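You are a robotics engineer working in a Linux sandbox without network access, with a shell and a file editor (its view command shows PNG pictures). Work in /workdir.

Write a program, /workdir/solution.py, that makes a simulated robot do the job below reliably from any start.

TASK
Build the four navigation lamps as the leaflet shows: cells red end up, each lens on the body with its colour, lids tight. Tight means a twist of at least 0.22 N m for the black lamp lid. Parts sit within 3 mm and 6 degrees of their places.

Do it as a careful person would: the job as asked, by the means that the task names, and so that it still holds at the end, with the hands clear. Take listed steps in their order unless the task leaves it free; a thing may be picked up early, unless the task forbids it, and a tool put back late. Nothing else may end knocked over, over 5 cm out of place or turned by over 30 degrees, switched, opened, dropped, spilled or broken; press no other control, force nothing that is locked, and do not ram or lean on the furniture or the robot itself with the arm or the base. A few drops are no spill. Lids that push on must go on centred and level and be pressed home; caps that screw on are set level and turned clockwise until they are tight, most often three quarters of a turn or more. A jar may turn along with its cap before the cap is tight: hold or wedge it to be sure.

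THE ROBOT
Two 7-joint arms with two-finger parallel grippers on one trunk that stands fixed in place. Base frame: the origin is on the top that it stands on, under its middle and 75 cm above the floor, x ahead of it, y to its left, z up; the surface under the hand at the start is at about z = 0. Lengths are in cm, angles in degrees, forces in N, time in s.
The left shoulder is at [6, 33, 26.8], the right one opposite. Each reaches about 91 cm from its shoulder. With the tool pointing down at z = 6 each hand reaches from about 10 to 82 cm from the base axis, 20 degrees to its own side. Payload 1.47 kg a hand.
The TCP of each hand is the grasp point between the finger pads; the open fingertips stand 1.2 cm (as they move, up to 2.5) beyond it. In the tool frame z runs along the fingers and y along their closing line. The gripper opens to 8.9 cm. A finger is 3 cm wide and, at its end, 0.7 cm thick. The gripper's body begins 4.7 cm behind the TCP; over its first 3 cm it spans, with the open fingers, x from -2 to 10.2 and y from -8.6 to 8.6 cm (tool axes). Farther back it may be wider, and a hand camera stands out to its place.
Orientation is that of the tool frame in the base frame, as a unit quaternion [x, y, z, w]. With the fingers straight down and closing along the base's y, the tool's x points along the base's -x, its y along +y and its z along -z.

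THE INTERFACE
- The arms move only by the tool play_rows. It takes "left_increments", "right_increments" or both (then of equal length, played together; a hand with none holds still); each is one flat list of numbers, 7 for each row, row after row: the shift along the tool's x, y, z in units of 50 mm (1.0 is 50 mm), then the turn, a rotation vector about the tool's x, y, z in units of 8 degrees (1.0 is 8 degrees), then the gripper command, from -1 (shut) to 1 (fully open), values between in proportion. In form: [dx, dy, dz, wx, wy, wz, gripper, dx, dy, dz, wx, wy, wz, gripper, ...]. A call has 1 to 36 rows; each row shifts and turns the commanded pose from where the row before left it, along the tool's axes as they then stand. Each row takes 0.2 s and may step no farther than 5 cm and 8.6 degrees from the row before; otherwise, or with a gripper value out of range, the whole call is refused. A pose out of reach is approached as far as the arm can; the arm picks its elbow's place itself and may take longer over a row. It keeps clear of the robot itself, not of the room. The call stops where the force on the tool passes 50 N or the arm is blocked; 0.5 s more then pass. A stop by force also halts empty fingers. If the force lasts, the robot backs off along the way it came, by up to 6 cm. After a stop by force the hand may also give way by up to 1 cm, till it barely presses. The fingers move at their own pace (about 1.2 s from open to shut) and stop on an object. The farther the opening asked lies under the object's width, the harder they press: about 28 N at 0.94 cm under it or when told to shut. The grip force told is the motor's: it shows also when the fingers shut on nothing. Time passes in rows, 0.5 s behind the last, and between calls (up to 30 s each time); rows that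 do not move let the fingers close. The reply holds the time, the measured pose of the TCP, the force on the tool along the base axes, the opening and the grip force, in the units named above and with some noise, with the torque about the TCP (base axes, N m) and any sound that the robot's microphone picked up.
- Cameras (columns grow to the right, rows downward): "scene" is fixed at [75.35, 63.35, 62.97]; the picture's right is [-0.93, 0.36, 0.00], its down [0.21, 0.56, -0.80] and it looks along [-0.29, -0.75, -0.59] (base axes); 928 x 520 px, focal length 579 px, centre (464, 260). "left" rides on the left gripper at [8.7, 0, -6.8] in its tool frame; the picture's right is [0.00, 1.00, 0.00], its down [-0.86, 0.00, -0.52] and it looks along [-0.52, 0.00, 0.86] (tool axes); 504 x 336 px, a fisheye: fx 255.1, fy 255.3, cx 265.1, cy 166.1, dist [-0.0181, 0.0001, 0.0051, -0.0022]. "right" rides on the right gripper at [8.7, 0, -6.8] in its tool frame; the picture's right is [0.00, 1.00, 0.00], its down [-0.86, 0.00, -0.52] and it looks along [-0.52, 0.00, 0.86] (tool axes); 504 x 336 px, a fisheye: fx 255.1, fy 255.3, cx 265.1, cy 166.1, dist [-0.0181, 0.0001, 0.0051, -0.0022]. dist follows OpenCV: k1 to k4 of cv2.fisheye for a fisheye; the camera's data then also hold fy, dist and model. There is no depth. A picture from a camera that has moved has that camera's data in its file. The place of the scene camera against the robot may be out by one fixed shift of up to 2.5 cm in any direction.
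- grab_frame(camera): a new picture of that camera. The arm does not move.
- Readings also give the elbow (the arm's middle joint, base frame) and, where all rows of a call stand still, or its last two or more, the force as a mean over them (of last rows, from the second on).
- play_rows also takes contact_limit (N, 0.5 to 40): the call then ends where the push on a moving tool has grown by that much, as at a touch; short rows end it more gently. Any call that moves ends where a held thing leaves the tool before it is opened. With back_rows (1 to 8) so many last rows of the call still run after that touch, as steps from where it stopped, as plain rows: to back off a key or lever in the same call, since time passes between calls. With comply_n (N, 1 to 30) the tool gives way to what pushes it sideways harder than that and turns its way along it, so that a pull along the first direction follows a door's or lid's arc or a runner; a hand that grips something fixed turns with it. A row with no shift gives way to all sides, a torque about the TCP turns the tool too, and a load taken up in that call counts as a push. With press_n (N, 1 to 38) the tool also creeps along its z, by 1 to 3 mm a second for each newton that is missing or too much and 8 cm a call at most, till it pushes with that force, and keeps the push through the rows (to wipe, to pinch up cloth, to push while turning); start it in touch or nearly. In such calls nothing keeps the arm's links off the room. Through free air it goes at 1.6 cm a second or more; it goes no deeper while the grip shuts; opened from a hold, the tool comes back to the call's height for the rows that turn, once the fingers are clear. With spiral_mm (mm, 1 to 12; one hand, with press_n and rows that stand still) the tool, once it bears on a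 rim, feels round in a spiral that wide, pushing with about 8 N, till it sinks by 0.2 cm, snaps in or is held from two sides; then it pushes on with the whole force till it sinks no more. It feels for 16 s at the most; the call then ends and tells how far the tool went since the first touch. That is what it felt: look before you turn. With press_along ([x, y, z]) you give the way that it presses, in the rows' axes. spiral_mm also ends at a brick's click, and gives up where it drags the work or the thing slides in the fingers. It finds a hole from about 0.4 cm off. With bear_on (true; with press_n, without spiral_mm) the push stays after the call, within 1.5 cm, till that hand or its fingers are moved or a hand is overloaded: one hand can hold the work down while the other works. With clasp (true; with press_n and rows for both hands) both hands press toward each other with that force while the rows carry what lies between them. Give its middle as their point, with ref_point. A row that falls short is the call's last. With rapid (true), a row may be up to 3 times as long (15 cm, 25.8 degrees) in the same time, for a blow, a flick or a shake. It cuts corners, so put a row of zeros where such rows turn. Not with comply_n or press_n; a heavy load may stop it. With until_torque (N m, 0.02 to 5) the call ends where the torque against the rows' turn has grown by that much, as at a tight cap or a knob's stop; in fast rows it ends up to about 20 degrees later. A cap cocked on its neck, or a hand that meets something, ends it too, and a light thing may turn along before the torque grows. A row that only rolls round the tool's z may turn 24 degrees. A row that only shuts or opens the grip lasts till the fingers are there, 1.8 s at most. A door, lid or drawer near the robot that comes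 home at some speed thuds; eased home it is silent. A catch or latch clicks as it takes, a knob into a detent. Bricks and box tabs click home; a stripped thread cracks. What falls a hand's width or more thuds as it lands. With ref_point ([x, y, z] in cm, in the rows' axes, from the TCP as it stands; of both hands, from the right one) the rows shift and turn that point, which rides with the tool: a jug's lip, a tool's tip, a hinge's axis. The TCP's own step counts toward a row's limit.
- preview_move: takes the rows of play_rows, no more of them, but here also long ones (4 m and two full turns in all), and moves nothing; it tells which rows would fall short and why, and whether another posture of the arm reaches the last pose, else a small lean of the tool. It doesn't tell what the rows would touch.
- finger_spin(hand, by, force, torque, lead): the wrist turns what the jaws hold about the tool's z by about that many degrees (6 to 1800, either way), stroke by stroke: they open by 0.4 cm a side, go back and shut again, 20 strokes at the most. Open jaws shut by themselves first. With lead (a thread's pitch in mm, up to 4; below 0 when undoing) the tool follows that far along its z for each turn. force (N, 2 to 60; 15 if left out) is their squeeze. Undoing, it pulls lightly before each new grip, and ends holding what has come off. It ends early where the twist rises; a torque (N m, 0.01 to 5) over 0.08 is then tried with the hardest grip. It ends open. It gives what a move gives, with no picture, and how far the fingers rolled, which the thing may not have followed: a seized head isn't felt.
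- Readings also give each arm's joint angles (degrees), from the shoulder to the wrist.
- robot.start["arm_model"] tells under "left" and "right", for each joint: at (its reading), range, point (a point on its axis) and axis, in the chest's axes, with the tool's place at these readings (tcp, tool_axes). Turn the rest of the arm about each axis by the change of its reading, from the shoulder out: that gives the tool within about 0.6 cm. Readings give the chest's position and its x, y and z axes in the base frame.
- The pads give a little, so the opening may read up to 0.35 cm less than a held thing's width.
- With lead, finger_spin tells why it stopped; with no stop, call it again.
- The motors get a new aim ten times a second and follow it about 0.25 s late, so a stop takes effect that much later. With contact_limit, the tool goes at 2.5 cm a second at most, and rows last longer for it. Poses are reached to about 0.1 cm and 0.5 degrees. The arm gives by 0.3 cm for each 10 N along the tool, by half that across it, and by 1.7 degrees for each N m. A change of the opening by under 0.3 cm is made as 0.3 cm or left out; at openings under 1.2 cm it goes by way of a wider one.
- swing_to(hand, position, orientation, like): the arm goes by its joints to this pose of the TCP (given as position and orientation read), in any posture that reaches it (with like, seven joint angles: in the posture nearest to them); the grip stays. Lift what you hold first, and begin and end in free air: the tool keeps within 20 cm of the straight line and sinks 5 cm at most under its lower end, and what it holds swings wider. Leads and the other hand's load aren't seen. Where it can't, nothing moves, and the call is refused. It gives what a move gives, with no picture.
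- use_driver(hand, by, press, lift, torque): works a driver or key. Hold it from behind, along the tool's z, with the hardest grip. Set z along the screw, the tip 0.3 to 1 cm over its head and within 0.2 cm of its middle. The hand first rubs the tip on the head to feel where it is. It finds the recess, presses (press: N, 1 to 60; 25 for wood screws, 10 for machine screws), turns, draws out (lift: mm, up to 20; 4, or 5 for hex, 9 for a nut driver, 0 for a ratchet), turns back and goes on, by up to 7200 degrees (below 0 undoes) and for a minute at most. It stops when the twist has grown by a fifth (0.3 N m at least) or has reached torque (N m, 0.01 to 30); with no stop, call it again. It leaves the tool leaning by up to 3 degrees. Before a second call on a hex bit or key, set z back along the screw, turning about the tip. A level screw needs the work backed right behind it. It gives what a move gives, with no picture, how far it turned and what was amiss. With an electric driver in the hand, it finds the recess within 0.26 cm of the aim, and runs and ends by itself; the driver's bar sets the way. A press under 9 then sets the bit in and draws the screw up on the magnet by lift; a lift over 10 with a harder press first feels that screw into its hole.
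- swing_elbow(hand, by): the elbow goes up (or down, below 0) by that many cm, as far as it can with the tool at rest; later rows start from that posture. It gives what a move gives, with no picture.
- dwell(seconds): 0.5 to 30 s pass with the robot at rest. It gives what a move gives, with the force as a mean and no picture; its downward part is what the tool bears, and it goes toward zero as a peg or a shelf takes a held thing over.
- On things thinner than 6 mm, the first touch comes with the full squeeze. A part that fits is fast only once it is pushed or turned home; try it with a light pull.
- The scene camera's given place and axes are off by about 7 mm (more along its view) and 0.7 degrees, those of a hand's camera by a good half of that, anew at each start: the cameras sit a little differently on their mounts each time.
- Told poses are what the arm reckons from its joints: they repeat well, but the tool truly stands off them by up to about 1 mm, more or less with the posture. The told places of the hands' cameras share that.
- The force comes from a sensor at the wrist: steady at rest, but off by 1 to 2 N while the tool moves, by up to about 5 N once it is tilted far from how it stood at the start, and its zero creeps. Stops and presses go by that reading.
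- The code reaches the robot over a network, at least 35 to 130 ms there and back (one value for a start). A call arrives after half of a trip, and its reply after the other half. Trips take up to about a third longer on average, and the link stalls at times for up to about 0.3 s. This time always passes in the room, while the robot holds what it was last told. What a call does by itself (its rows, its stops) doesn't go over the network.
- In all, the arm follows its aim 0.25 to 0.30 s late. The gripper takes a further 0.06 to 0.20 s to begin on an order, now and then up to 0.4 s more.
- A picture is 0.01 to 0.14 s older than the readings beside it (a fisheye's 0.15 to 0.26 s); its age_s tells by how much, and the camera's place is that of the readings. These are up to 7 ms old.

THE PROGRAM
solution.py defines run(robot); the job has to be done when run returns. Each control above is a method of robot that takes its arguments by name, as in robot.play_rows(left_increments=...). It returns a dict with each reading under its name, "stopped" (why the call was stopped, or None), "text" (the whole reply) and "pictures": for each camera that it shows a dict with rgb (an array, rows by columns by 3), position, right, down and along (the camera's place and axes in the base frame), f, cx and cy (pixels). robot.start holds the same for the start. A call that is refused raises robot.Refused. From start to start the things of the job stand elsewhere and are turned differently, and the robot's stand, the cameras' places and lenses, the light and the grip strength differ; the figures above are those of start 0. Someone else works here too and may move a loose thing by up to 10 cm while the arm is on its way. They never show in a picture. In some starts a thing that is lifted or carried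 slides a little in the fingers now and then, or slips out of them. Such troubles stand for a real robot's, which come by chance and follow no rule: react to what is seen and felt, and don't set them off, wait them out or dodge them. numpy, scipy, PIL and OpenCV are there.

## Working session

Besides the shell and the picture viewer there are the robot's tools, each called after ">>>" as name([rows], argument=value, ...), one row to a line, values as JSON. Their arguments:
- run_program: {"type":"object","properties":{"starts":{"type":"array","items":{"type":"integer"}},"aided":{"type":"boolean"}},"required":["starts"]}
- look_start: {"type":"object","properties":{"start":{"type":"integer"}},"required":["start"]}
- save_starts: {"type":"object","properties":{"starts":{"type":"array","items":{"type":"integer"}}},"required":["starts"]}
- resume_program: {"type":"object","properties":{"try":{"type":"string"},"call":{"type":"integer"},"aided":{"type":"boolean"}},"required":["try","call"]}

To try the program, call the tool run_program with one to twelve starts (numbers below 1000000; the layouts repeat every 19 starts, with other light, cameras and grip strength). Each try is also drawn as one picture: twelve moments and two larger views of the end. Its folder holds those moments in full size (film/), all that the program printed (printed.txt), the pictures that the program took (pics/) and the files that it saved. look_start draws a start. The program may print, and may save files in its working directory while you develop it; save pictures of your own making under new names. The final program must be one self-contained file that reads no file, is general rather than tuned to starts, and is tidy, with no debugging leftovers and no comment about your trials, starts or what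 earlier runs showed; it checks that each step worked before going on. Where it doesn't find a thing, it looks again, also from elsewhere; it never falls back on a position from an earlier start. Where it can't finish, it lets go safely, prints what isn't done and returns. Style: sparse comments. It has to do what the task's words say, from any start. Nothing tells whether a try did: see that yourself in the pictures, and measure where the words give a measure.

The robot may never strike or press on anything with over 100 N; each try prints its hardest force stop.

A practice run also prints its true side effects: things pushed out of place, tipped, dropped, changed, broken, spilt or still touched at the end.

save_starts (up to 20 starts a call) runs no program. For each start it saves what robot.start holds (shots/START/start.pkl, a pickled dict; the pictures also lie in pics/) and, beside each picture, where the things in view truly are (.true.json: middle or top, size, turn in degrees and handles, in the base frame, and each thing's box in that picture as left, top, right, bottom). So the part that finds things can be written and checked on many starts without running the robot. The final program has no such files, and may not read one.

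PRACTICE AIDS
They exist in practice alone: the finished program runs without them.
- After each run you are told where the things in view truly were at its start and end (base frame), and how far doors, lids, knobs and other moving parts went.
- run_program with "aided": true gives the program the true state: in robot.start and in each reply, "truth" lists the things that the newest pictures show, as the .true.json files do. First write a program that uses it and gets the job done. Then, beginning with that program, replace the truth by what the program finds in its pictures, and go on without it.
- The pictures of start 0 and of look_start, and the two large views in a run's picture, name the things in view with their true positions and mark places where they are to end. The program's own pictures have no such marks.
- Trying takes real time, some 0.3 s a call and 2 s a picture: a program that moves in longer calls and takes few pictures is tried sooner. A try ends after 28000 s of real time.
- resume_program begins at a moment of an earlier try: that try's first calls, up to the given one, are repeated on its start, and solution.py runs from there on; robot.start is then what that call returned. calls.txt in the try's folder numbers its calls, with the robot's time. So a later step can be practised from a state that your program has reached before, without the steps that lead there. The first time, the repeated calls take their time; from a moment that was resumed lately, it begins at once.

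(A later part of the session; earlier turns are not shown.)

```bash
cd /workdir && cat src/e_job.py
```

```text
# ---------------------------------------------------------------- the job

# Viewpoints of the left hand (x, y, z, yaw, pitch); the right hand takes their mirror images.
SURVEY = ((38, 40, 26, 180, 0), (34, 32, 26, 110, 10), (54, 42, 25, -100, 10), (64, 32, 23, 180, 10),
          (58, 20, 25, 90, 10), (44, 18, 25, 60, 0), (50, 6, 24, 170, 0))
LID_TORQUE = 0.36
# How far above its seat a part may be let go: cells and rings slide the rest, lids are screwed down.
LET_GO_ABOVE = {"cell": 1.6, "ring": 1.6, "lens": 0.22, "lid": 0.8}
# Offsets along the tool's x and y at which a part that bears on a rim is tried again.
NUDGES = ([0 * UP] * 2 + [0.14 * heading(way) for way in (0, 180, 60, 240, 120, 300)]
          + [0.28 * heading(way) for way in (0, 180, 45, 225, 135, 315, 90, 270)])


class GiveUp(Exception):
    pass


class Job:
    def __init__(self, robot):
        self.robot = robot
        self.arms = [Arm(robot, "right"), Arm(robot, "left")]
        self.bench = Bench([arm.shoulder for arm in self.arms])
        self.rack = self.bench.rack

    # ---- getting about

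    def use(self, arm):
        """The arm at work is the first of the two; the other one waits at its own side."""
        if arm is not self.arms[0]:
            self.park(self.arms[0])
            self.arms.reverse()

    def park(self, arm):
        self.travel(arm, arm.facing(WAITING * (1, arm.sign, 1)), rest=0)

    def route(self, arm, goal):
        """Waypoints up, across and down that keep the hand and its load above all on the way."""
        relief, points = Relief(self.bench, self.bench.solids()), hand_points(round(max(arm.opening, arm.width), 1))
        if arm.held:
            points = np.concatenate([points, arm.held.rims()])
        start, end = cruising(arm.aim, arm.held), cruising(goal, arm.held)
        for _ in range(3):
            across = arm.path([start, end], 2.5)[len(arm.path([start], 2.5)) - 1:]
            lack = max(relief.depth(placed(pose, points))[-1] for pose in across) + 0.5
            if lack <= 0:
                break
            start, end = (at_height(p, max(p.at[2], min(start.at[2], end.at[2]) + lack + 1.0)) for p in (start, end))
        return [start] * (2 if start.at[2] > arm.aim.at[2] + 0.5 else 0) + [end] * (2 if end.at[2] > goal.at[2] + 0.5 else 0) + [goal]

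    def travel(self, arm, goal, rest=2, then=()):
        postures = arm.postures(self.route(arm, goal) + list(then))
        if postures:
            sag = 1.5 if np.abs(postures[0] - arm.joints).max() < 45 else 5.5
            arm.go(at_height(arm.aim, max(arm.aim.at[2], cruising(at_height(arm.aim, 0), arm.held).at[2] + sag)))
            for joints in postures:
                arm.swing(joints)
        arm.go(*self.route(arm, goal), rest=rest)
        if arm.stopped and not arm.dropped:
            arm.go(shifted(arm.aim, 4.0 * UP))
            arm.read(self.robot.swing_elbow(hand=arm.side, by=20))
            arm.go(*self.route(arm, at_height(goal, max(goal.at[2], arm.aim.at[2]))), goal, rest=rest)

    def view(self, arm, pose):
        self.travel(arm, pose)
        return arm.look()

    # ---- finding things

    def sweep(self, arm, twist=0):
        self.use(arm)
        arm.opening = WIDE
        return [self.view(arm, pointing_down((x, y * arm.sign, z), (yaw + twist) * arm.sign, pitch))
                for x, y, z, yaw, pitch in SURVEY]

    def calibrate(self, arm, shots):
        """Finds the rack, and on it the camera's colour cast and the error of its mount."""
        if self.rack.search(shots, known=self.rack.colours[0] is not None) < 0.4:
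            return []
        close = [self.view(arm, arm.facing(self.rack.origin + z * UP, bearing * arm.sign, pitch))
                 for bearing, z, pitch in ((110, 15.5, 0), (35, 17, 20), (-35, 16, -15), (-110, 15.5, 0))]
        self.rack.balance(close)
        if self.rack.fit(close + shots[-1:], (8, 6, 4, 3, 2, 1.5, 1.5), calibrate=True) < 0.7:
            arm.camera.__init__()
            return []
        self.rack.read_colours(close)
        return close

    def survey(self):
        self.park(self.arms[1])
        shots = []
        for arm in list(self.arms):
            for twist in (0, 25, -10):
                wide = self.sweep(arm, twist)
                close = self.calibrate(arm, wide)
                if close:
                    break
            else:
                raise GiveUp("the rack was not found")
            shots += wide + close
        self.bench.map_ground(shots)
        self.bench.spot_wanted(shots)
        self.bench.map_holder(shots)

    def look_round(self, arm, point):
        """Pictures of a place from three sides."""
        self.use(arm)
        arm.opening = WIDE
        span = GRID[self.bench.table][:, 1]
        point = np.array([np.clip(point[0], 34, 66), np.clip(point[1], span.min() + 14, span.max() - 14), 22.0])
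        while arm.stretch(Pose(point, DOWN)) > 1 and np.linalg.norm(point - arm.shoulder) > 40:
            point -= unit(point - arm.shoulder) * (1, 1, 0)
        first = np.sign(arm.bearing(arm.aim)) or 1
        poses = [arm.facing(point, bearing * first) for bearing in (110, 0, -110)]
        return [self.view(arm, shifted(pose, 2.0 * pose.axes[:, 0])) for pose in poses]

    def search_near(self, arm, point):
        shots = self.look_round(arm, point)
        if np.linalg.norm((point - self.rack.origin)[:2]) < 16:
            self.find_rack(arm, shots)
        self.bench.forget_gone(shots)
        self.bench.spot_wanted(shots, np.linalg.norm(GRID[..., :2] - point[:2], axis=-1) < 24)

    def search_all(self, twist):
        shots = [shot for arm in list(self.arms) for shot in self.sweep(arm, twist)]
        self.bench.forget_gone(shots)
        self.bench.spot_wanted(shots)

    def sight_rack(self, shots, reaches=(4, 2.5, 1.5, 1.5)):
        before = self.rack.origin, self.rack.yaw
        if self.rack.fit(shots, reaches) > 0.62:
            return True
        self.rack.origin, self.rack.yaw = before
        return False

    def find_rack(self, arm, shots):
        before = self.rack.origin, self.rack.yaw
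        for attempt in range(3):
            if self.sight_rack(shots):
                return
            if self.rack.search(shots, known=True) > 0.3 and self.sight_rack(shots, (8, 6, 4, 3, 2, 1.5)):
                return
            self.rack.origin, self.rack.yaw = before
            shots = shots[-3:] + [self.view(arm, arm.facing(before[0] * (1, 1, 0) + (-4, 0, 24 + attempt), bearing))
                                  for bearing in (-90 + 20 * attempt, 20 * attempt, 90)]
        raise GiveUp("the rack was lost from sight")

    # ---- handling

    def refine(self, part, shots):
        """The part's pose from fresh pictures, or None if it isn't there."""
        solids = self.bench.solids(part)
        new, agree = fit_part(part, shots, solids, fine=(3.0, 2.0, 1.5, 1.5), shift=0.3, tilt=5.0)
        if agree < 0.6:
            new, agree = locate(part, shots, solids)
        new = right_way(new, shots, solids)
        if agree < 0.45 or any(views and score < 0.25 for score, views in (likeness(new, [shot], solids) for shot in shots)):
            return None
        if angle(new.axis, UP) < 6:
            new = fit_part(new.moved(new.centre, UP), shots, solids, fine=(1.5, 1.5), tilt=0.01)[0]
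        part.centre, part.axis = new.centre, new.axis
        return part

    def close_up(self, grasp):
        """Pictures of the part from the side and from just above the grasp; none if the scene has changed."""
        arm, part, pose, arm.opening, _ = grasp
        side = -np.sign(arm.bearing(pose) - arm.bearing(arm.aim)) or 1
        side *= 1 if abs(arm.bearing(pose) + 70 * side) < 125 else -1
        aside = arm.facing(cruising(Pose(part.centre + 6 * UP, DOWN)).at, arm.bearing(pose) + 70 * side)
        if arm.stretch(aside) > 3.5:
            aside = cruising(Pose(pose.at + 4 * UP, turn(pose.axes[:, 2], -50 * side) @ pose.axes))
        first = self.view(arm, aside)
        gone = self.bench.forget_gone([first])
        if gone:
            self.search_near(arm, gone[0].centre)
            return []
        clear = Relief(self.bench, self.bench.solids()).depth(placed(pose, hand_points(round(arm.opening, 1))))[-1] + 0.3
        return [first, self.view(arm, shifted(pose, max(frame_of(part)[1][2] + 6.5 - pose.at[2], clear) * UP))]

    def take(self, grasp):
        """Looks at the part, feels its way down, grips and lifts it; tells whether it is in the hand."""
        arm, part, pose, opening, slack = grasp
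        planned, shots = replace(part), self.close_up(grasp)
        if not shots:
            return False
        if not self.refine(part, shots):
            return self.lose(grasp)
        if np.linalg.norm(part.centre - planned.centre) > 0.6 or angle(part.axis, planned.axis) > 9:
            return False
        back, before, tilt = arm.aim, part.centre, tipping(planned.axis, part.axis)
        pose = Pose(part.centre + tilt @ (pose.at - planned.centre), tilt @ pose.axes)
        arm.go(at_height(pose, back.at[2] - 0.5), pose, step=0.5, rest=2, contact_limit=4)
        short = arm.pose.at - pose.at
        if short[2] > slack + (0.22 if arm.stopped else 0.45) or np.linalg.norm(short[:2]) > 0.5:
            self.bench.failures.append(grasp._replace(slack=max(short[2] - 0.2, slack + 0.02)))
            arm.go(back)
            return False
        there = self.refine(part, shots + [arm.look()]) and np.linalg.norm(part.centre - before) < 0.35
        if there:
            arm.grip(0.0)
        held, arm.taken_at = part.to_tool(arm.pose), arm.pose
        there = there and -0.5 < arm.width - held.span < 0.3
        if there and not self.rack.thread_under(part):
            arm.go(shifted(arm.aim, 2.5 * UP), step=0.5, contact_limit=8)
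            if arm.stopped and not arm.dropped:
                arm.go(arm.taken_at)
                there = False
        if not there:
            arm.grip(opening)
            arm.go(back)
            return self.lose(grasp)
        arm.held = held.moved(held.centre * (1, 0, 1), held.axis * ((0, 1, 0) if held.crosswise else (1, 0, 1)))
        self.bench.parts.remove(part)
        return self.still_held(arm)

    def lose(self, grasp):
        self.bench.failures.append(grasp._replace(slack=np.inf))
        self.bench.parts.remove(grasp.part)
        self.search_near(grasp.arm, grasp.part.centre)
        return False

    def still_held(self, arm):
        if arm.width > arm.held.span - 0.5 and not arm.dropped:
            return True
        where, arm.held = arm.pose.at, None
        arm.opening = 0.0
        arm.go(cruising(arm.aim))
        self.search_near(arm, where)
        return False

    def check_hold(self, arm, shot):
        """Measures how the load sits in the fingers; tells whether it has slid or swung there."""
        was, shot.load = shot.load, None
        now = shot.load = fit_load(was, shot, self.bench.solids())
        arm.held = now.to_tool(arm.pose)
        return np.linalg.norm(now.foot - was.foot) > 0.25 or angle(now.axis, was.axis) > 3

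    def let_go(self, arm):
        arm.grip(arm.held.span + 1.3)
        part, arm.held = arm.held.to_world(arm.pose), None
        arm.go(shifted(arm.aim, 4.0 * UP), step=2.5, rest=2)
        return part

    def set_down(self, arm, seat):
        """Puts the load on a free spot, or else back where it was, from where it can be taken anew."""
        places = itertools.islice(resting_places(self.bench, arm, self.arms, seat), 0, 60, 3)
        pose = next((p for p in places if arm.reaches(cruising(arm.aim, arm.held), cruising(p, arm.held), p)), arm.taken_at)
        foot, yaw = arm.held.to_world(pose), swing_and_yaw(pose.axes)[1]
        foot = foot.centre - foot.drop * UP
        self.travel(arm, shifted(pose, 2.5 * UP))
        if not self.still_held(arm):
            return
        if self.check_hold(arm, arm.look()):
            pose = holding(arm.held, foot, yaw)
            arm.go(shifted(pose, 2.0 * UP))
        arm.go(shifted(pose, -0.5 * UP), step=0.25, contact_limit=2.5)
        if self.still_held(arm):
            part = self.let_go(arm)
            self.bench.parts.append(part.moved(part.centre * (1, 1, 0) + (foot[2] + part.drop) * UP))

    def line_up(self, arm, seat):
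        """Brings the load over its seat and measures both; gives the hand's yaw, or None if this grip won't do."""
        for attempt in range(5):
            for yaw in itertools.islice(seatings(self.bench, arm, seat), 3):
                pose = holding(arm.held, seat_point(self.rack, seat), yaw)
                if arm.reaches(cruising(arm.aim, arm.held), cruising(pose, arm.held), pose):
                    break
            else:
                return None
            strokes = [arm.facing(pose.at, -150)] if seat[0] == "lid" else []
            self.travel(arm, cruising(pose, arm.held), then=[pose] + strokes)
            if not self.still_held(arm):
                return None
            shot, spot = arm.look(), seat_point(self.rack, seat)
            slid = self.check_hold(arm, shot)
            if not self.sight_rack([shot]):
                self.find_rack(arm, [shot])
            elif np.linalg.norm(seat_point(self.rack, seat) - spot) < 1.0 and (not slid or attempt > 1):
                return self.rack.yaw + 180 * round((yaw - self.rack.yaw) / 180) if seat[0] == "cell" else yaw
        return None

    def push_home(self, arm, pose):
        """Lowers the load gently to that pose, or till it touches."""
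        above = shifted(pose, (arm.held.shape.entry - arm.held.shape.seat + 0.5) * UP)
        if arm.pose.at[2] < above.at[2]:
            arm.go(at_height(arm.aim, above.at[2]), step=1.0)
        arm.go(at_height(above, arm.aim.at[2]), above, step=0.5, rest=2, contact_limit=5)
        if not arm.stopped:
            miss = (above.at - arm.pose.at) * (1, 1, 0)
            miss *= np.linalg.norm(miss) > 0.04
            arm.go(shifted(above, miss - 0.2 * UP), shifted(pose, miss - 0.2 * UP), step=0.35, contact_limit=5)

    def work_in(self, arm, seat, yaw):
        """Gets the load into its seat, trying next to the aim while it bears on a rim; tells whether it went in."""
        def is_in():
            return arm.held.to_world(arm.pose).foot[2] < seat_point(self.rack, seat)[2] + LET_GO_ABOVE[seat[0]]

        for nudge in NUDGES:
            pose = holding(arm.held, seat_point(self.rack, seat), yaw)
            self.push_home(arm, shifted(pose, turn(UP, yaw) @ nudge))
            if not self.still_held(arm):
                return False
            if not is_in():
                shot = arm.look()
                self.check_hold(arm, shot)
                self.sight_rack([shot])
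            if is_in():
                return True
        arm.go(cruising(arm.aim, arm.held), step=2.0)
        return False

    def screw(self, arm, seat):
        """Turns the lid down in long strokes, then tightens it; tells whether it came tight on its thread."""
        lid, turned = SHAPES["lid"], 0.0
        for stroke in range(3):
            start = arm.bearing(arm.pose)
            arm.play([arm.row(spin=(0, 0, 24))] * max(int((start + 150) / 24), 1), press_n=2.5, until_torque=0.3)
            turned += start - arm.bearing(arm.pose)
            last = arm.stopped or stroke == 2
            arm.grip(2 * lid.radius + 1.0)
            rise = lid.height - lid.bite + fingertip(2 * lid.radius) + max(0.3 - turned / 3600, 0)
            arm.go(Pose(seat_point(self.rack, seat) + rise * UP, tipping(arm.aim.axes[:, 2], -UP) @ arm.aim.axes))
            arm.roll((70 if last else 140) - arm.bearing(arm.pose))
            if last:
                break
            arm.grip(0.0)
        for _ in range(2):
            arm.read(self.robot.finger_spin(hand=arm.side, by=max(1400 - turned, 400), force=30, torque=LID_TORQUE, lead=1.0))
            turned += arm.reply["fingers rolled"]
            tight = "torque asked" in (arm.stopped or "")
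            if tight:
                break
        if tight and turned > 540:
            return True
        arm.read(self.robot.finger_spin(hand=arm.side, by=-min(turned, 1200) - 200, force=30, lead=-1.0))
        return False

    def confirm(self, arm, seat, part):
        """Checks in pictures that the part sits in its seat; otherwise it counts as loose again."""
        shots, reaches = [arm.look()], (3.0, 2.0, 1.5)
        coarse, fine, least = (reaches, (), 0.3) if part.kind == "cell" else ((), reaches, 0.6)
        for bearing in (70, -70, None):
            self.sight_rack(shots)
            want, solids = self.rack.seated(seat, part.colour), self.rack.around(seat)
            got, agree = fit_part(want, shots, solids, coarse, fine, (0.05, 0.05, 0.2), 2.0)
            if agree >= least and np.linalg.norm(got.centre - want.centre) < 0.25 and angle(got.axis, UP) < 4:
                self.rack.filled[seat] = part.colour
                return
            if bearing:
                shots.append(self.view(arm, arm.facing(cruising(Pose(want.centre, DOWN)).at, bearing)))
        self.bench.spot_on_lamps(shots, part.kind, part.colour)
        if any(wanted[:2] == (part.kind, part.colour) for wanted in self.bench.wanted()):
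            self.search_near(arm, want.centre)

    def insert(self, arm, seat):
        """Puts the load into its seat; it stays in the hand if that can't be done from this grip."""
        caught = self.rack.thread_under(arm.held.to_world(arm.pose))
        if caught:
            seat = caught
        else:
            yaw = self.line_up(arm, seat)
            if yaw is None or not self.work_in(arm, seat, yaw):
                return
        if seat[0] == "lid" and not self.screw(arm, seat):
            self.bench.parts.append(self.let_go(arm))
        else:
            self.confirm(arm, seat, self.let_go(arm))

    def choose(self, parts, seat):
        """The best grasp that is in reach, with its arm made the one at work."""
        for _, grasp in itertools.islice(grasps(self.bench, self.arms, parts, seat), 12):
            self.use(grasp.arm)
            if grasp.arm.reaches(cruising(grasp.arm.aim), cruising(grasp.pose), grasp.pose):
                return grasp
        return None

    def fill(self, seat):
        kind, lamp, _ = seat
        colour = self.rack.colours[lamp] if kind == "lens" else None
        searches, self.bench.failures = 0, []
        for _ in range(20):
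            if seat in self.rack.filled:
                return
            parts = [part for part in self.bench.parts if part.kind == kind and colour in (None, part.colour)]
            grasp = self.choose([part for part in parts if self.rack.bears(part)] or parts, seat)
            if grasp:
                if self.take(grasp):
                    self.insert(grasp.arm, seat)
                if grasp.arm.held:
                    self.set_down(grasp.arm, seat)
            elif searches < 2:
                self.bench.failures *= not searches
                self.bench.parts = [part for part in self.bench.parts if part not in parts]
                for part in parts:
                    self.search_near(min(self.arms, key=lambda a: np.linalg.norm(a.shoulder - part.centre)), part.centre)
                if not parts:
                    self.search_all(20 * searches)
                searches += 1
            else:
                return

    def seats(self, kind):
        """The vacant seats for a kind of part, those farthest from these parts first."""
        places = [part.centre for part in self.bench.parts if part.kind == kind] or [self.rack.origin]
        arm = min(self.arms, key=lambda a: np.linalg.norm(a.shoulder - np.mean(places, 0)))
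        return sorted(self.rack.vacant(kind), key=lambda seat: -np.linalg.norm(self.rack.spot(*seat[1:]) - arm.shoulder))

    def build(self):
        self.survey()
        for kind in SHAPES:
            while seats := self.seats(kind):
                for seat in seats:
                    self.fill(seat)
                if len(self.seats(kind)) == len(seats):
                    raise GiveUp(f"a {kind} could not be fitted")

    def wind_up(self):
        arm = self.arms[0]
        if arm.held:
            self.set_down(arm, self.seats(arm.held.kind)[0])
        self.park(arm)

    def undone(self):
        return ", ".join(f"{len(self.rack.vacant(kind))} x {kind}" for kind in SHAPES if self.rack.vacant(kind))


def run(robot):
    job = Job(robot)
    for stage in (job.build, job.wind_up):
        try:
            stage()
        except (GiveUp, robot.Refused) as reason:
            print("Stopped:", reason)
    print(f"Not fitted: {job.undone()}" if job.undone() else "All four lamps are built.")
```

```bash
cd /workdir && cat src/a_core.py src/b_world.py
```

```text
"""Builds the four navigation lamps in the leaflet's order: cells, LED rings, lenses, lids.

Lengths are in cm and angles in degrees. Everything is located with the hand cameras, by fitting
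the outlines of cylinders to the pictures; each camera's mount is calibrated on the lamp rack.
"""
import heapq
import itertools
from collections import namedtuple
from dataclasses import dataclass, replace
from functools import lru_cache

import cv2
import numpy as np
from scipy.ndimage import gaussian_filter1d, maximum_filter
from scipy.spatial.transform import Rotation

UP = np.array([0.0, 0.0, 1.0])
COLOURS = ("red", "green", "yellow", "white")

# seat: height of its foot in the lamp; entry: height at which its foot first meets the lamp;
# bite: how far below its top the fingertips take it; marks: circles on its top (radius, rise).
Shape = namedtuple("Shape", "radius height seat entry bite marks")
SHAPES = {
    "cell": Shape(0.68, 4.88, 2.0, 5.6, 0.95, ((0.24, 0.09),)),
    "ring": Shape(1.89, 1.20, 7.0, 11.0, 0.95, ((0.34, 0.0),)),
    "lens": Shape(2.58, 4.60, 5.2, 5.6, 2.40, ((2.18, -0.08),)),
    "lid": Shape(2.70, 1.20, 9.8, 11.0, 1.00, ()),
}
STOCK = [("lens", colour, 1) for colour in COLOURS] + [("lid", "black", 4), ("ring", "white", 4), ("cell", "blue", 8)]
CELL_RED_FROM = 3.7
BOARD_TOP, HOLDER_TOP, PLATE_TOP = 0.9, 2.4, 1.2

HOLDER_PITCH, HOLDER_RIM = 5.0, 2.6
LEAFLET_SLOPE, LEAFLET_TOP = 1.8, 27.0
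STEP = 0.25
GRID = np.stack(np.meshgrid(np.arange(10, 86, STEP), np.arange(-66, 66, STEP), [0.0], indexing="ij"), -1)[:, :, 0]


def unit(v):
    return v / (np.linalg.norm(v, axis=-1, keepdims=True) + 1e-12)


def turn(axis, degrees):
    return cv2.Rodrigues(unit(np.asarray(axis, float)) * np.radians(degrees))[0]


def angle(a, b):
    return float(np.degrees(np.arccos(np.clip(unit(a) @ unit(b), -1, 1))))


def tipping(a, b):
    """The least rotation that takes direction a to direction b."""
    axis = np.cross(a, b)
    return turn(axis if np.linalg.norm(axis) > 1e-9 else across(a)[0], angle(a, b))


def across(axis):
    u = unit(np.cross(axis, UP if abs(axis[2]) < 0.9 else (0.0, 1.0, 0.0)))
    return u, np.cross(axis, u)


def heading(degrees):
    return np.array([np.cos(np.radians(degrees)), np.sin(np.radians(degrees)), 0.0])


def ramp(x, low, high):
    return np.clip((x - low) / (high - low), 0, 1)


def radials(axis, count):
    u, v = across(axis)
    t = (np.arange(count) + 0.5) * 2 * np.pi / count
    return np.outer(np.cos(t), u) + np.outer(np.sin(t), v)


@dataclass
class Cylinder:
    centre: np.ndarray
    axis: np.ndarray
    radius: float
    height: float

    @property
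    def top(self):
        return self.centre + self.axis * self.height / 2

    @property
    def foot(self):
        return self.centre - self.axis * self.height / 2

    @property
    def drop(self):
        """How far it reaches below its centre."""
        up = min(1.0, abs(self.axis[2]))
        return up * self.height / 2 + np.sqrt(1 - up * up) * self.radius

    def rims(self, count=20):
        out = self.radius * radials(self.axis, count)
        return np.concatenate([self.foot + out, self.top + out])

    def distance(self, points):
        d = points - self.centre
        along = d @ self.axis
        out = np.sqrt(np.maximum((d * d).sum(-1) - along ** 2, 0)) - self.radius
        past = np.abs(along) - self.height / 2
        return np.hypot(np.maximum(out, 0), np.maximum(past, 0)) + np.minimum(np.maximum(out, past), 0)

    def hides(self, points, eye, margin):
        o, d = points - self.centre, eye - points
        oa, da = o @ self.axis, d @ self.axis + 1e-9
        a = (d * d).sum(-1) - da ** 2 + 1e-9
        b = (o * d).sum(-1) - oa * da
        disc = b * b - a * ((o * o).sum(-1) - oa ** 2 - (self.radius + margin) ** 2)
        root = np.sqrt(np.maximum(disc, 0))
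        half = self.height / 2 + margin
        t0, t1 = (-half - oa) / da, (half - oa) / da
        enter = np.maximum(np.maximum((-b - root) / a, np.minimum(t0, t1)), 0)
        leave = np.minimum(np.minimum((-b + root) / a, np.maximum(t0, t1)), 1)
        return (disc > 0) & (enter < leave)


def column(xy, radius, z0, z1):
    return Cylinder(np.array([xy[0], xy[1], (z0 + z1) / 2]), UP, radius, z1 - z0)


@dataclass(eq=False)
class Part(Cylinder):
    """A loose part; its axis points to the end that is up in the finished lamp."""
    kind: str
    colour: str
    __eq__, __hash__ = object.__eq__, object.__hash__

    @staticmethod
    def make(kind, colour, centre, axis=UP):
        shape = SHAPES[kind]
        return Part(np.array(centre, float), np.array(axis, float), shape.radius, shape.height, kind, colour)

    @property
    def shape(self):
        return SHAPES[self.kind]

    @property
    def lies(self):
        return abs(self.axis[2]) < 0.75

    @property
    def crosswise(self):
        """For a part in the tool frame: whether the fingers are on its two ends."""
        return abs(self.axis[1]) > 0.7

    @property
    def span(self):
        """For a part in the tool frame: its width between the fingers."""
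        return self.height if self.crosswise else 2 * self.radius

    def moved(self, centre, axis=None):
        return replace(self, centre=np.array(centre, float), axis=self.axis if axis is None else unit(axis))

    def to_world(self, pose):
        return self.moved(pose[0] + pose[1] @ self.centre, pose[1] @ self.axis)

    def to_tool(self, pose):
        return self.moved((self.centre - pose[0]) @ pose[1], self.axis @ pose[1])


def fingertip(opening):
    """How far the fingertips stand beyond the TCP: the fingers swing on 5.5 cm links."""
    return float(np.sqrt(5.5 ** 2 - (opening / 2 - 0.9) ** 2) - 3.0)


def finger_boxes(opening):
    """Boxes (low corner, high corner) round both fingers, in the tool frame."""
    t, y = fingertip(opening), opening / 2
    one = np.array([[[-1.5, y, t - 1.4], [1.5, y + 0.75, t]],
                    [[-1.5, y, t - 4.0], [1.5, y + 1.2, t - 1.4]],
                    [[-1.6, y + 0.1, t - 6.2], [1.6, y + 2.6, t - 3.9]],
                    [[-1.2, y + 1.0, -8.5], [1.2, y + 4.2, t - 5.6]]])
    return np.concatenate([one, np.sort(one * (1, -1, 1), axis=1)])


HAND_BOXES = np.array([[[-2.1, -4.5, -8.0], [2.1, 4.5, -4.7]],
                       [[-3.8, -5.0, -15.0], [3.8, 5.0, -8.0]],
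                       [[-5.9, -1.9, -11.8], [-3.8, 1.9, -7.4]],
                       [[7.0, -1.7, -9.2], [10.6, 1.7, -4.7]],
                       [[3.8, -0.8, -13.5], [8.0, 0.8, -8.5]],
                       [[-4.6, -4.6, -29.0], [4.6, 4.6, -15.0]]])


@lru_cache(maxsize=None)
def hand_points(opening):
    """Points all over the outside of the hand, in the tool frame."""
    points = []
    for low, high in np.concatenate([finger_boxes(opening), HAND_BOXES]):
        gap = 0.55 if high[2] > -7 else 1.4
        lattice = np.meshgrid(*[np.linspace(a, b, int((b - a) / gap) + 2) for a, b in zip(low, high)])
        lattice = np.stack(lattice, -1).reshape(-1, 3)
        points.append(lattice[((lattice == low) | (lattice == high)).any(1)])
    return np.concatenate(points)


# ---------------------------------------------------------------- the bench

# The score at which a sighting is believed, and how much more it takes for a part in an odd pose.
SURE, ODD = 1.15, 0.25


def cells_of(points):
    index = np.round((points[..., :2] - GRID[0, 0, :2]) / STEP).astype(int)
    return np.clip(index[..., 0], 0, GRID.shape[0] - 1), np.clip(index[..., 1], 0, GRID.shape[1] - 1)


def disc(radius, step=STEP):
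    span = np.arange(-int(radius / step), int(radius / step) + 1) * step
    return (np.hypot(span[:, None], span) <= radius + 1e-6).astype(np.uint8)


def filled(points):
    """The grid cells within the convex hull of the points."""
    mask = np.zeros(GRID.shape[:2], np.uint8)
    cv2.fillConvexPoly(mask, cv2.convexHull(np.stack(cells_of(points)[::-1], -1).astype(np.int32)), 1)
    return mask > 0


def patches(mask, width, area):
    """The connected patches of a mask that are that wide and that large, largest first."""
    mask = cv2.morphologyEx(mask.astype(np.uint8), cv2.MORPH_OPEN, np.ones((int(width / STEP) | 1,) * 2, np.uint8))
    _, labels, stats, _ = cv2.connectedComponentsWithStats(mask)
    return [labels == i + 1 for i in np.argsort(-stats[1:, 4]) if stats[i + 1, 4] * STEP ** 2 > area]


def blobs(shots, name, z, radius, region, hollow=0.0, solids=(), sign=1):
    """Places at about that height where a disc or ring of a colour stands out, best first."""
    grid = GRID[::2, ::2] + z * UP
    views = np.array([shot.plan_view([name], grid, solids)[0] for shot in shots])
    mean = np.nansum(views, 0) / np.maximum((~np.isnan(views)).sum(0), 1)
    span = np.arange(-9, 10) * 2 * STEP
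    r = np.hypot(span[:, None], span)
    inside = (r >= hollow) & (r <= radius + 0.05)
    outside = (r > radius + 0.3) & (r < radius + 1.5) | (r < hollow - 0.9)
    kernel = sign * (inside / inside.sum() - 0.9 * outside / outside.sum())
    match = cv2.filter2D(mean.astype(np.float32), -1, kernel) * region[::2, ::2]
    best = (match == maximum_filter(match, 5)) & (match > 0.08)
    return grid[best][np.argsort(-match[best])], np.sort(match[best])[::-1]


def overlap(a, b):
    core = np.outer((-1, 0, 1), a.axis) * (a.height / 2 - a.radius * (a.kind == "cell"))
    return b.distance(a.centre + core).min() < min(a.radius, a.height / 2) - 0.3


class Bench:
    """The table with its boards and leaflet, the rack and the loose parts."""

    def __init__(self, bases):
        self.bases, self.rack, self.parts, self.failures = bases, Rack(), [], []
        self.table = self.free = np.ones(GRID.shape[:2], bool)
        self.ground = np.zeros(GRID.shape[:2], np.float32)

    def solids(self, skip=None):
        return self.rack.solids() + [part for part in self.parts if part is not skip]

    def failures_at(self, part):
        return [grasp for grasp in self.failures if np.linalg.norm(grasp.part.centre - part.centre) < 1.2]

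    def showing(self, shots, part):
        """The pictures with a free view of the part's middle, nearest first."""
        solids, free = self.solids(part), []
        for shot in shots:
            sight = part.centre + np.outer(np.linspace(0.1, 1, 40), shot.eye - part.centre)
            if (shot.sees(part.centre[None], solids_for(shot, solids, part))[0]
                    and np.all(self.ground[cells_of(sight)] < np.maximum(sight[:, 2], 3))):
                free.append(shot)
        return sorted(free, key=lambda shot: np.linalg.norm(shot.eye - part.centre))

    def map_ground(self, shots):
        coarse = GRID[::2, ::2]
        views = np.array([shot.plan_view(["table"], coarse) + shot.plan_view(["table", "wood"], coarse + BOARD_TOP * UP)
                          for shot in shots])
        blue, beside, wood = (cv2.resize(m, GRID.shape[1::-1]) for m in np.nansum(views, 0).astype(np.float32))
        self.table = filled(GRID[np.any(patches(blue > 0.8, 1.5, 60), 0)])
        self.ground[:] = 0
        for board in patches(self.table & (wood > 0.6 + 3 * beside), 1.0, 120):
            self.ground[filled(cv2.boxPoints(cv2.minAreaRect(GRID[board][:, :2].astype(np.float32))))] = BOARD_TOP
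        hidden = self.table & (blue < 0.5) & (self.ground == 0) & ~filled(self.rack.corners(1.5))
        for stand in patches(hidden & (GRID[..., 0] < self.rack.origin[0]), 7.0, 100):
            front = np.where(stand, GRID[..., 0], 0).max(0)
            self.ground = np.maximum(self.ground, np.clip(LEAFLET_SLOPE * (front - GRID[..., 0]), 0, LEAFLET_TOP),
                                     dtype=np.float32)
        self.free = self.table & (self.ground <= BOARD_TOP)
        for base in self.bases:
            self.free &= np.linalg.norm(GRID[..., :2] - base[:2], axis=-1) > 10

    def map_holder(self, shots):
        """Raises the ground round the holes of the cell holder, full or empty."""
        cells = [part.centre for part in self.parts if part.kind == "cell" and part.foot[2] > 0.5 < part.axis[2]]
        spots, match = blobs(shots, "value", HOLDER_TOP, 0.7, self.free & (self.ground > 0), sign=-1)
        holes = [spot for spot, dark in zip(spots, match) if dark > 25 and all(s.distance(spot) > 1 for s in self.solids())]
        spots = np.array(cells + holes).reshape(-1, 3) * (1, 1, 0)
        steps = np.linalg.norm(spots[:, None] - spots, axis=2)
        spots = spots[(np.abs(steps - HOLDER_PITCH) < 0.45).sum(1) >= 2]
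        if len(spots):
            centre, size, tilt = cv2.minAreaRect(spots[:, :2].astype(np.float32))
            self.ground[filled(cv2.boxPoints((centre, np.add(size, 2 * HOLDER_RIM), tilt)))] = HOLDER_TOP

    def guesses(self, shots, sample, odd, region):
        """For each promising place, the poses that a part may have there."""
        name, radius, half = paint(sample), sample.radius, sample.height / 2
        lying = [heading(h) for h in range(0, 180 if sample.kind == "lens" else 360, 30)]
        if sample.kind == "cell":
            looks = [("red", 4.9, 0, 1.8, [UP])]
            if odd:
                looks = [(end, z, 0, offset, lying) for end, offset in (("red", 1.8), ("blue", -1.7)) for z in (1.3, 2.8)]
                looks.append(("blue", 4.2, 0, -1.4, [-UP]))
        elif sample.kind == "lens":
            looks = [(name, 3.4, 0, 0, lying)] if odd else [(name, 5.1, 1.9, half, [UP])]
        else:
            looks = [(name, 1.4, 0, 0.3, [UP])]
            if odd:
                looks += [(name, 3.3, 0, 0.3, [UP]), (name, radius + 0.6, 0, 0, lying)]
        hiding = self.solids() if odd else ()
        found = [(blobs(shots, name, z, radius, self.free & region, hollow, hiding)[0], offset, axes)
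                 for name, z, hollow, offset, axes in looks]
        if sample.kind == "ring":
            plate = filled(self.rack.corners(-1.0)) & region
            found.append((blobs(shots, "value", PLATE_TOP + 1.4, 0.3, plate, 0, self.solids(), -1)[0], half, [UP]))
            found.append((blobs(shots, "led", PLATE_TOP + 1.5, 1.5, plate, 0.9, self.solids())[0], half, [UP]))
        for spots, offset, axes in found:
            clear = np.min([solid.distance(spots) for solid in self.solids()], 0) > 0.1
            yield [[sample.moved(spot - offset * axis, axis) for axis in axes] for spot in spots[clear]]

    def examine(self, guess, shots, solids):
        """How sure it is that there is such a part near the guess, and that part."""
        part, agree = locate(guess, shots, solids)
        part = right_way(part, shots, solids)
        score, views = likeness(part, shots, solids)
        return (score + agree - 0.15 * len(self.failures_at(part))) * (views >= 2), part

    def spot_parts(self, shots, kind, colour, count, odd=False, region=True):
        """Adds up to that many parts that the pictures show standing, or on request in odd poses."""
        solids, plate, found = self.solids(), filled(self.rack.corners()), []
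        for places in self.guesses(shots, Part.make(kind, colour, (0, 0, 0)), odd, region):
            for poses in places[:count + 6]:
                near = self.showing(shots, poses[0])[:6]
                guess = max(poses, key=lambda g: likeness(g, near[:3], solids)[0])
                score, part = self.examine(guess, near, solids)
                sunk = plate[cells_of(part.centre)] and part.centre[2] < PLATE_TOP + 0.2
                if -0.5 < part.centre[2] - part.drop < HOLDER_TOP + 0.6 and not sunk:
                    found.append((score - ODD * (odd or part.axis[2] < 0.75), part))
        added = []
        for score, part in sorted(found, key=lambda f: -f[0]):
            if score > SURE and len(added) < count and not any(overlap(part, other) for other in solids + added):
                added.append(part)
        self.parts += added

    def spot_on_lamps(self, shots, kind, colour):
        """Adds a part that has landed on a lamp or has stuck on its way in."""
        found = []
        for seat in self.rack.vacant(kind):
            home, solids = self.rack.seated(seat, colour), self.rack.around(seat) + self.parts
            near = [s for s in shots if np.linalg.norm(s.eye - home.centre) < 28 and s.sees(home.top[None])[0]]
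            rises = np.arange(0, home.shape.entry - home.shape.seat + 0.5, 0.8)
            guess = max((home.moved(home.centre + rise * UP) for rise in rises), key=lambda g: likeness(g, near, solids)[0])
            found.append(self.examine(guess, near, solids))
        for score, part in sorted(found, key=lambda f: -f[0])[:1]:
            if score > SURE + ODD and not any(overlap(part, other) for other in self.solids() if isinstance(other, Part)
                                              and other.kind == kind):
                self.parts.append(part)

    def wanted(self):
        """Kind, colour and number of the parts that are neither in a lamp nor known to lie about."""
        known = [(p.kind, p.colour) for p in self.parts] + [(seat[0], c) for seat, c in self.rack.filled.items()]
        return [(kind, colour, count - known.count((kind, colour))) for kind, colour, count in STOCK
                if count > known.count((kind, colour))]

    def spot_wanted(self, shots, region=True):
        for odd in (False, True):
            for kind, colour, count in self.wanted():
                self.spot_parts(shots, kind, colour, count, odd, region)
        for kind, colour, _ in self.wanted():
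            self.spot_on_lamps(shots, kind, colour)

    def forget_gone(self, shots):
        """Drops the parts that the pictures show not to be where they were; gives them."""
        gone = []
        for part in self.parts:
            near = [s for s in self.showing(shots, part) if np.linalg.norm(s.eye - part.centre) < 34]
            score, views = likeness(part, near, self.solids(part))
            if views and score < 0.3:
                gone.append(part)
        self.parts = [part for part in self.parts if part not in gone]
        return gone


class Relief:
    """The heights of all that stands on the bench, each widened by several margins."""
    MARGINS = (0.0, 0.25, 0.6, 1.2)

    def __init__(self, bench, solids):
        tops = np.zeros_like(bench.ground)
        flanges = [column(bench.rack.spot(lamp), 2.9, PLATE_TOP, 1.8) for lamp in range(4)]
        shapes = [bench.rack.corners() + PLATE_TOP * UP] + [solid.rims() for solid in flanges + solids]
        for points in sorted(shapes, key=lambda p: p[:, 2].max()):
            tops[filled(points)] = points[:, 2].max()
        self.height = np.maximum(bench.ground, tops)
        self.layers = np.stack([cv2.dilate(self.height, disc(margin)) for margin in self.MARGINS], -1)

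    def depth(self, points):
        """For each margin, how deep the lowest of these points lies in the relief."""
        return (self.layers[cells_of(points)] - points[:, 2:]).max(0)

    def crowding(self, arm, pose, opening):
        """A cost for how near the hand and the forearm come to things."""
        depth = self.depth(np.concatenate([placed(pose, hand_points(round(opening, 1))), arm.forearm(pose)]))
        return float(np.clip(depth[1:], 0, (0.8, 1.0, 1.0)) @ (40, 3, 1)) + HOPELESS * (depth[0] > 0.45)
```

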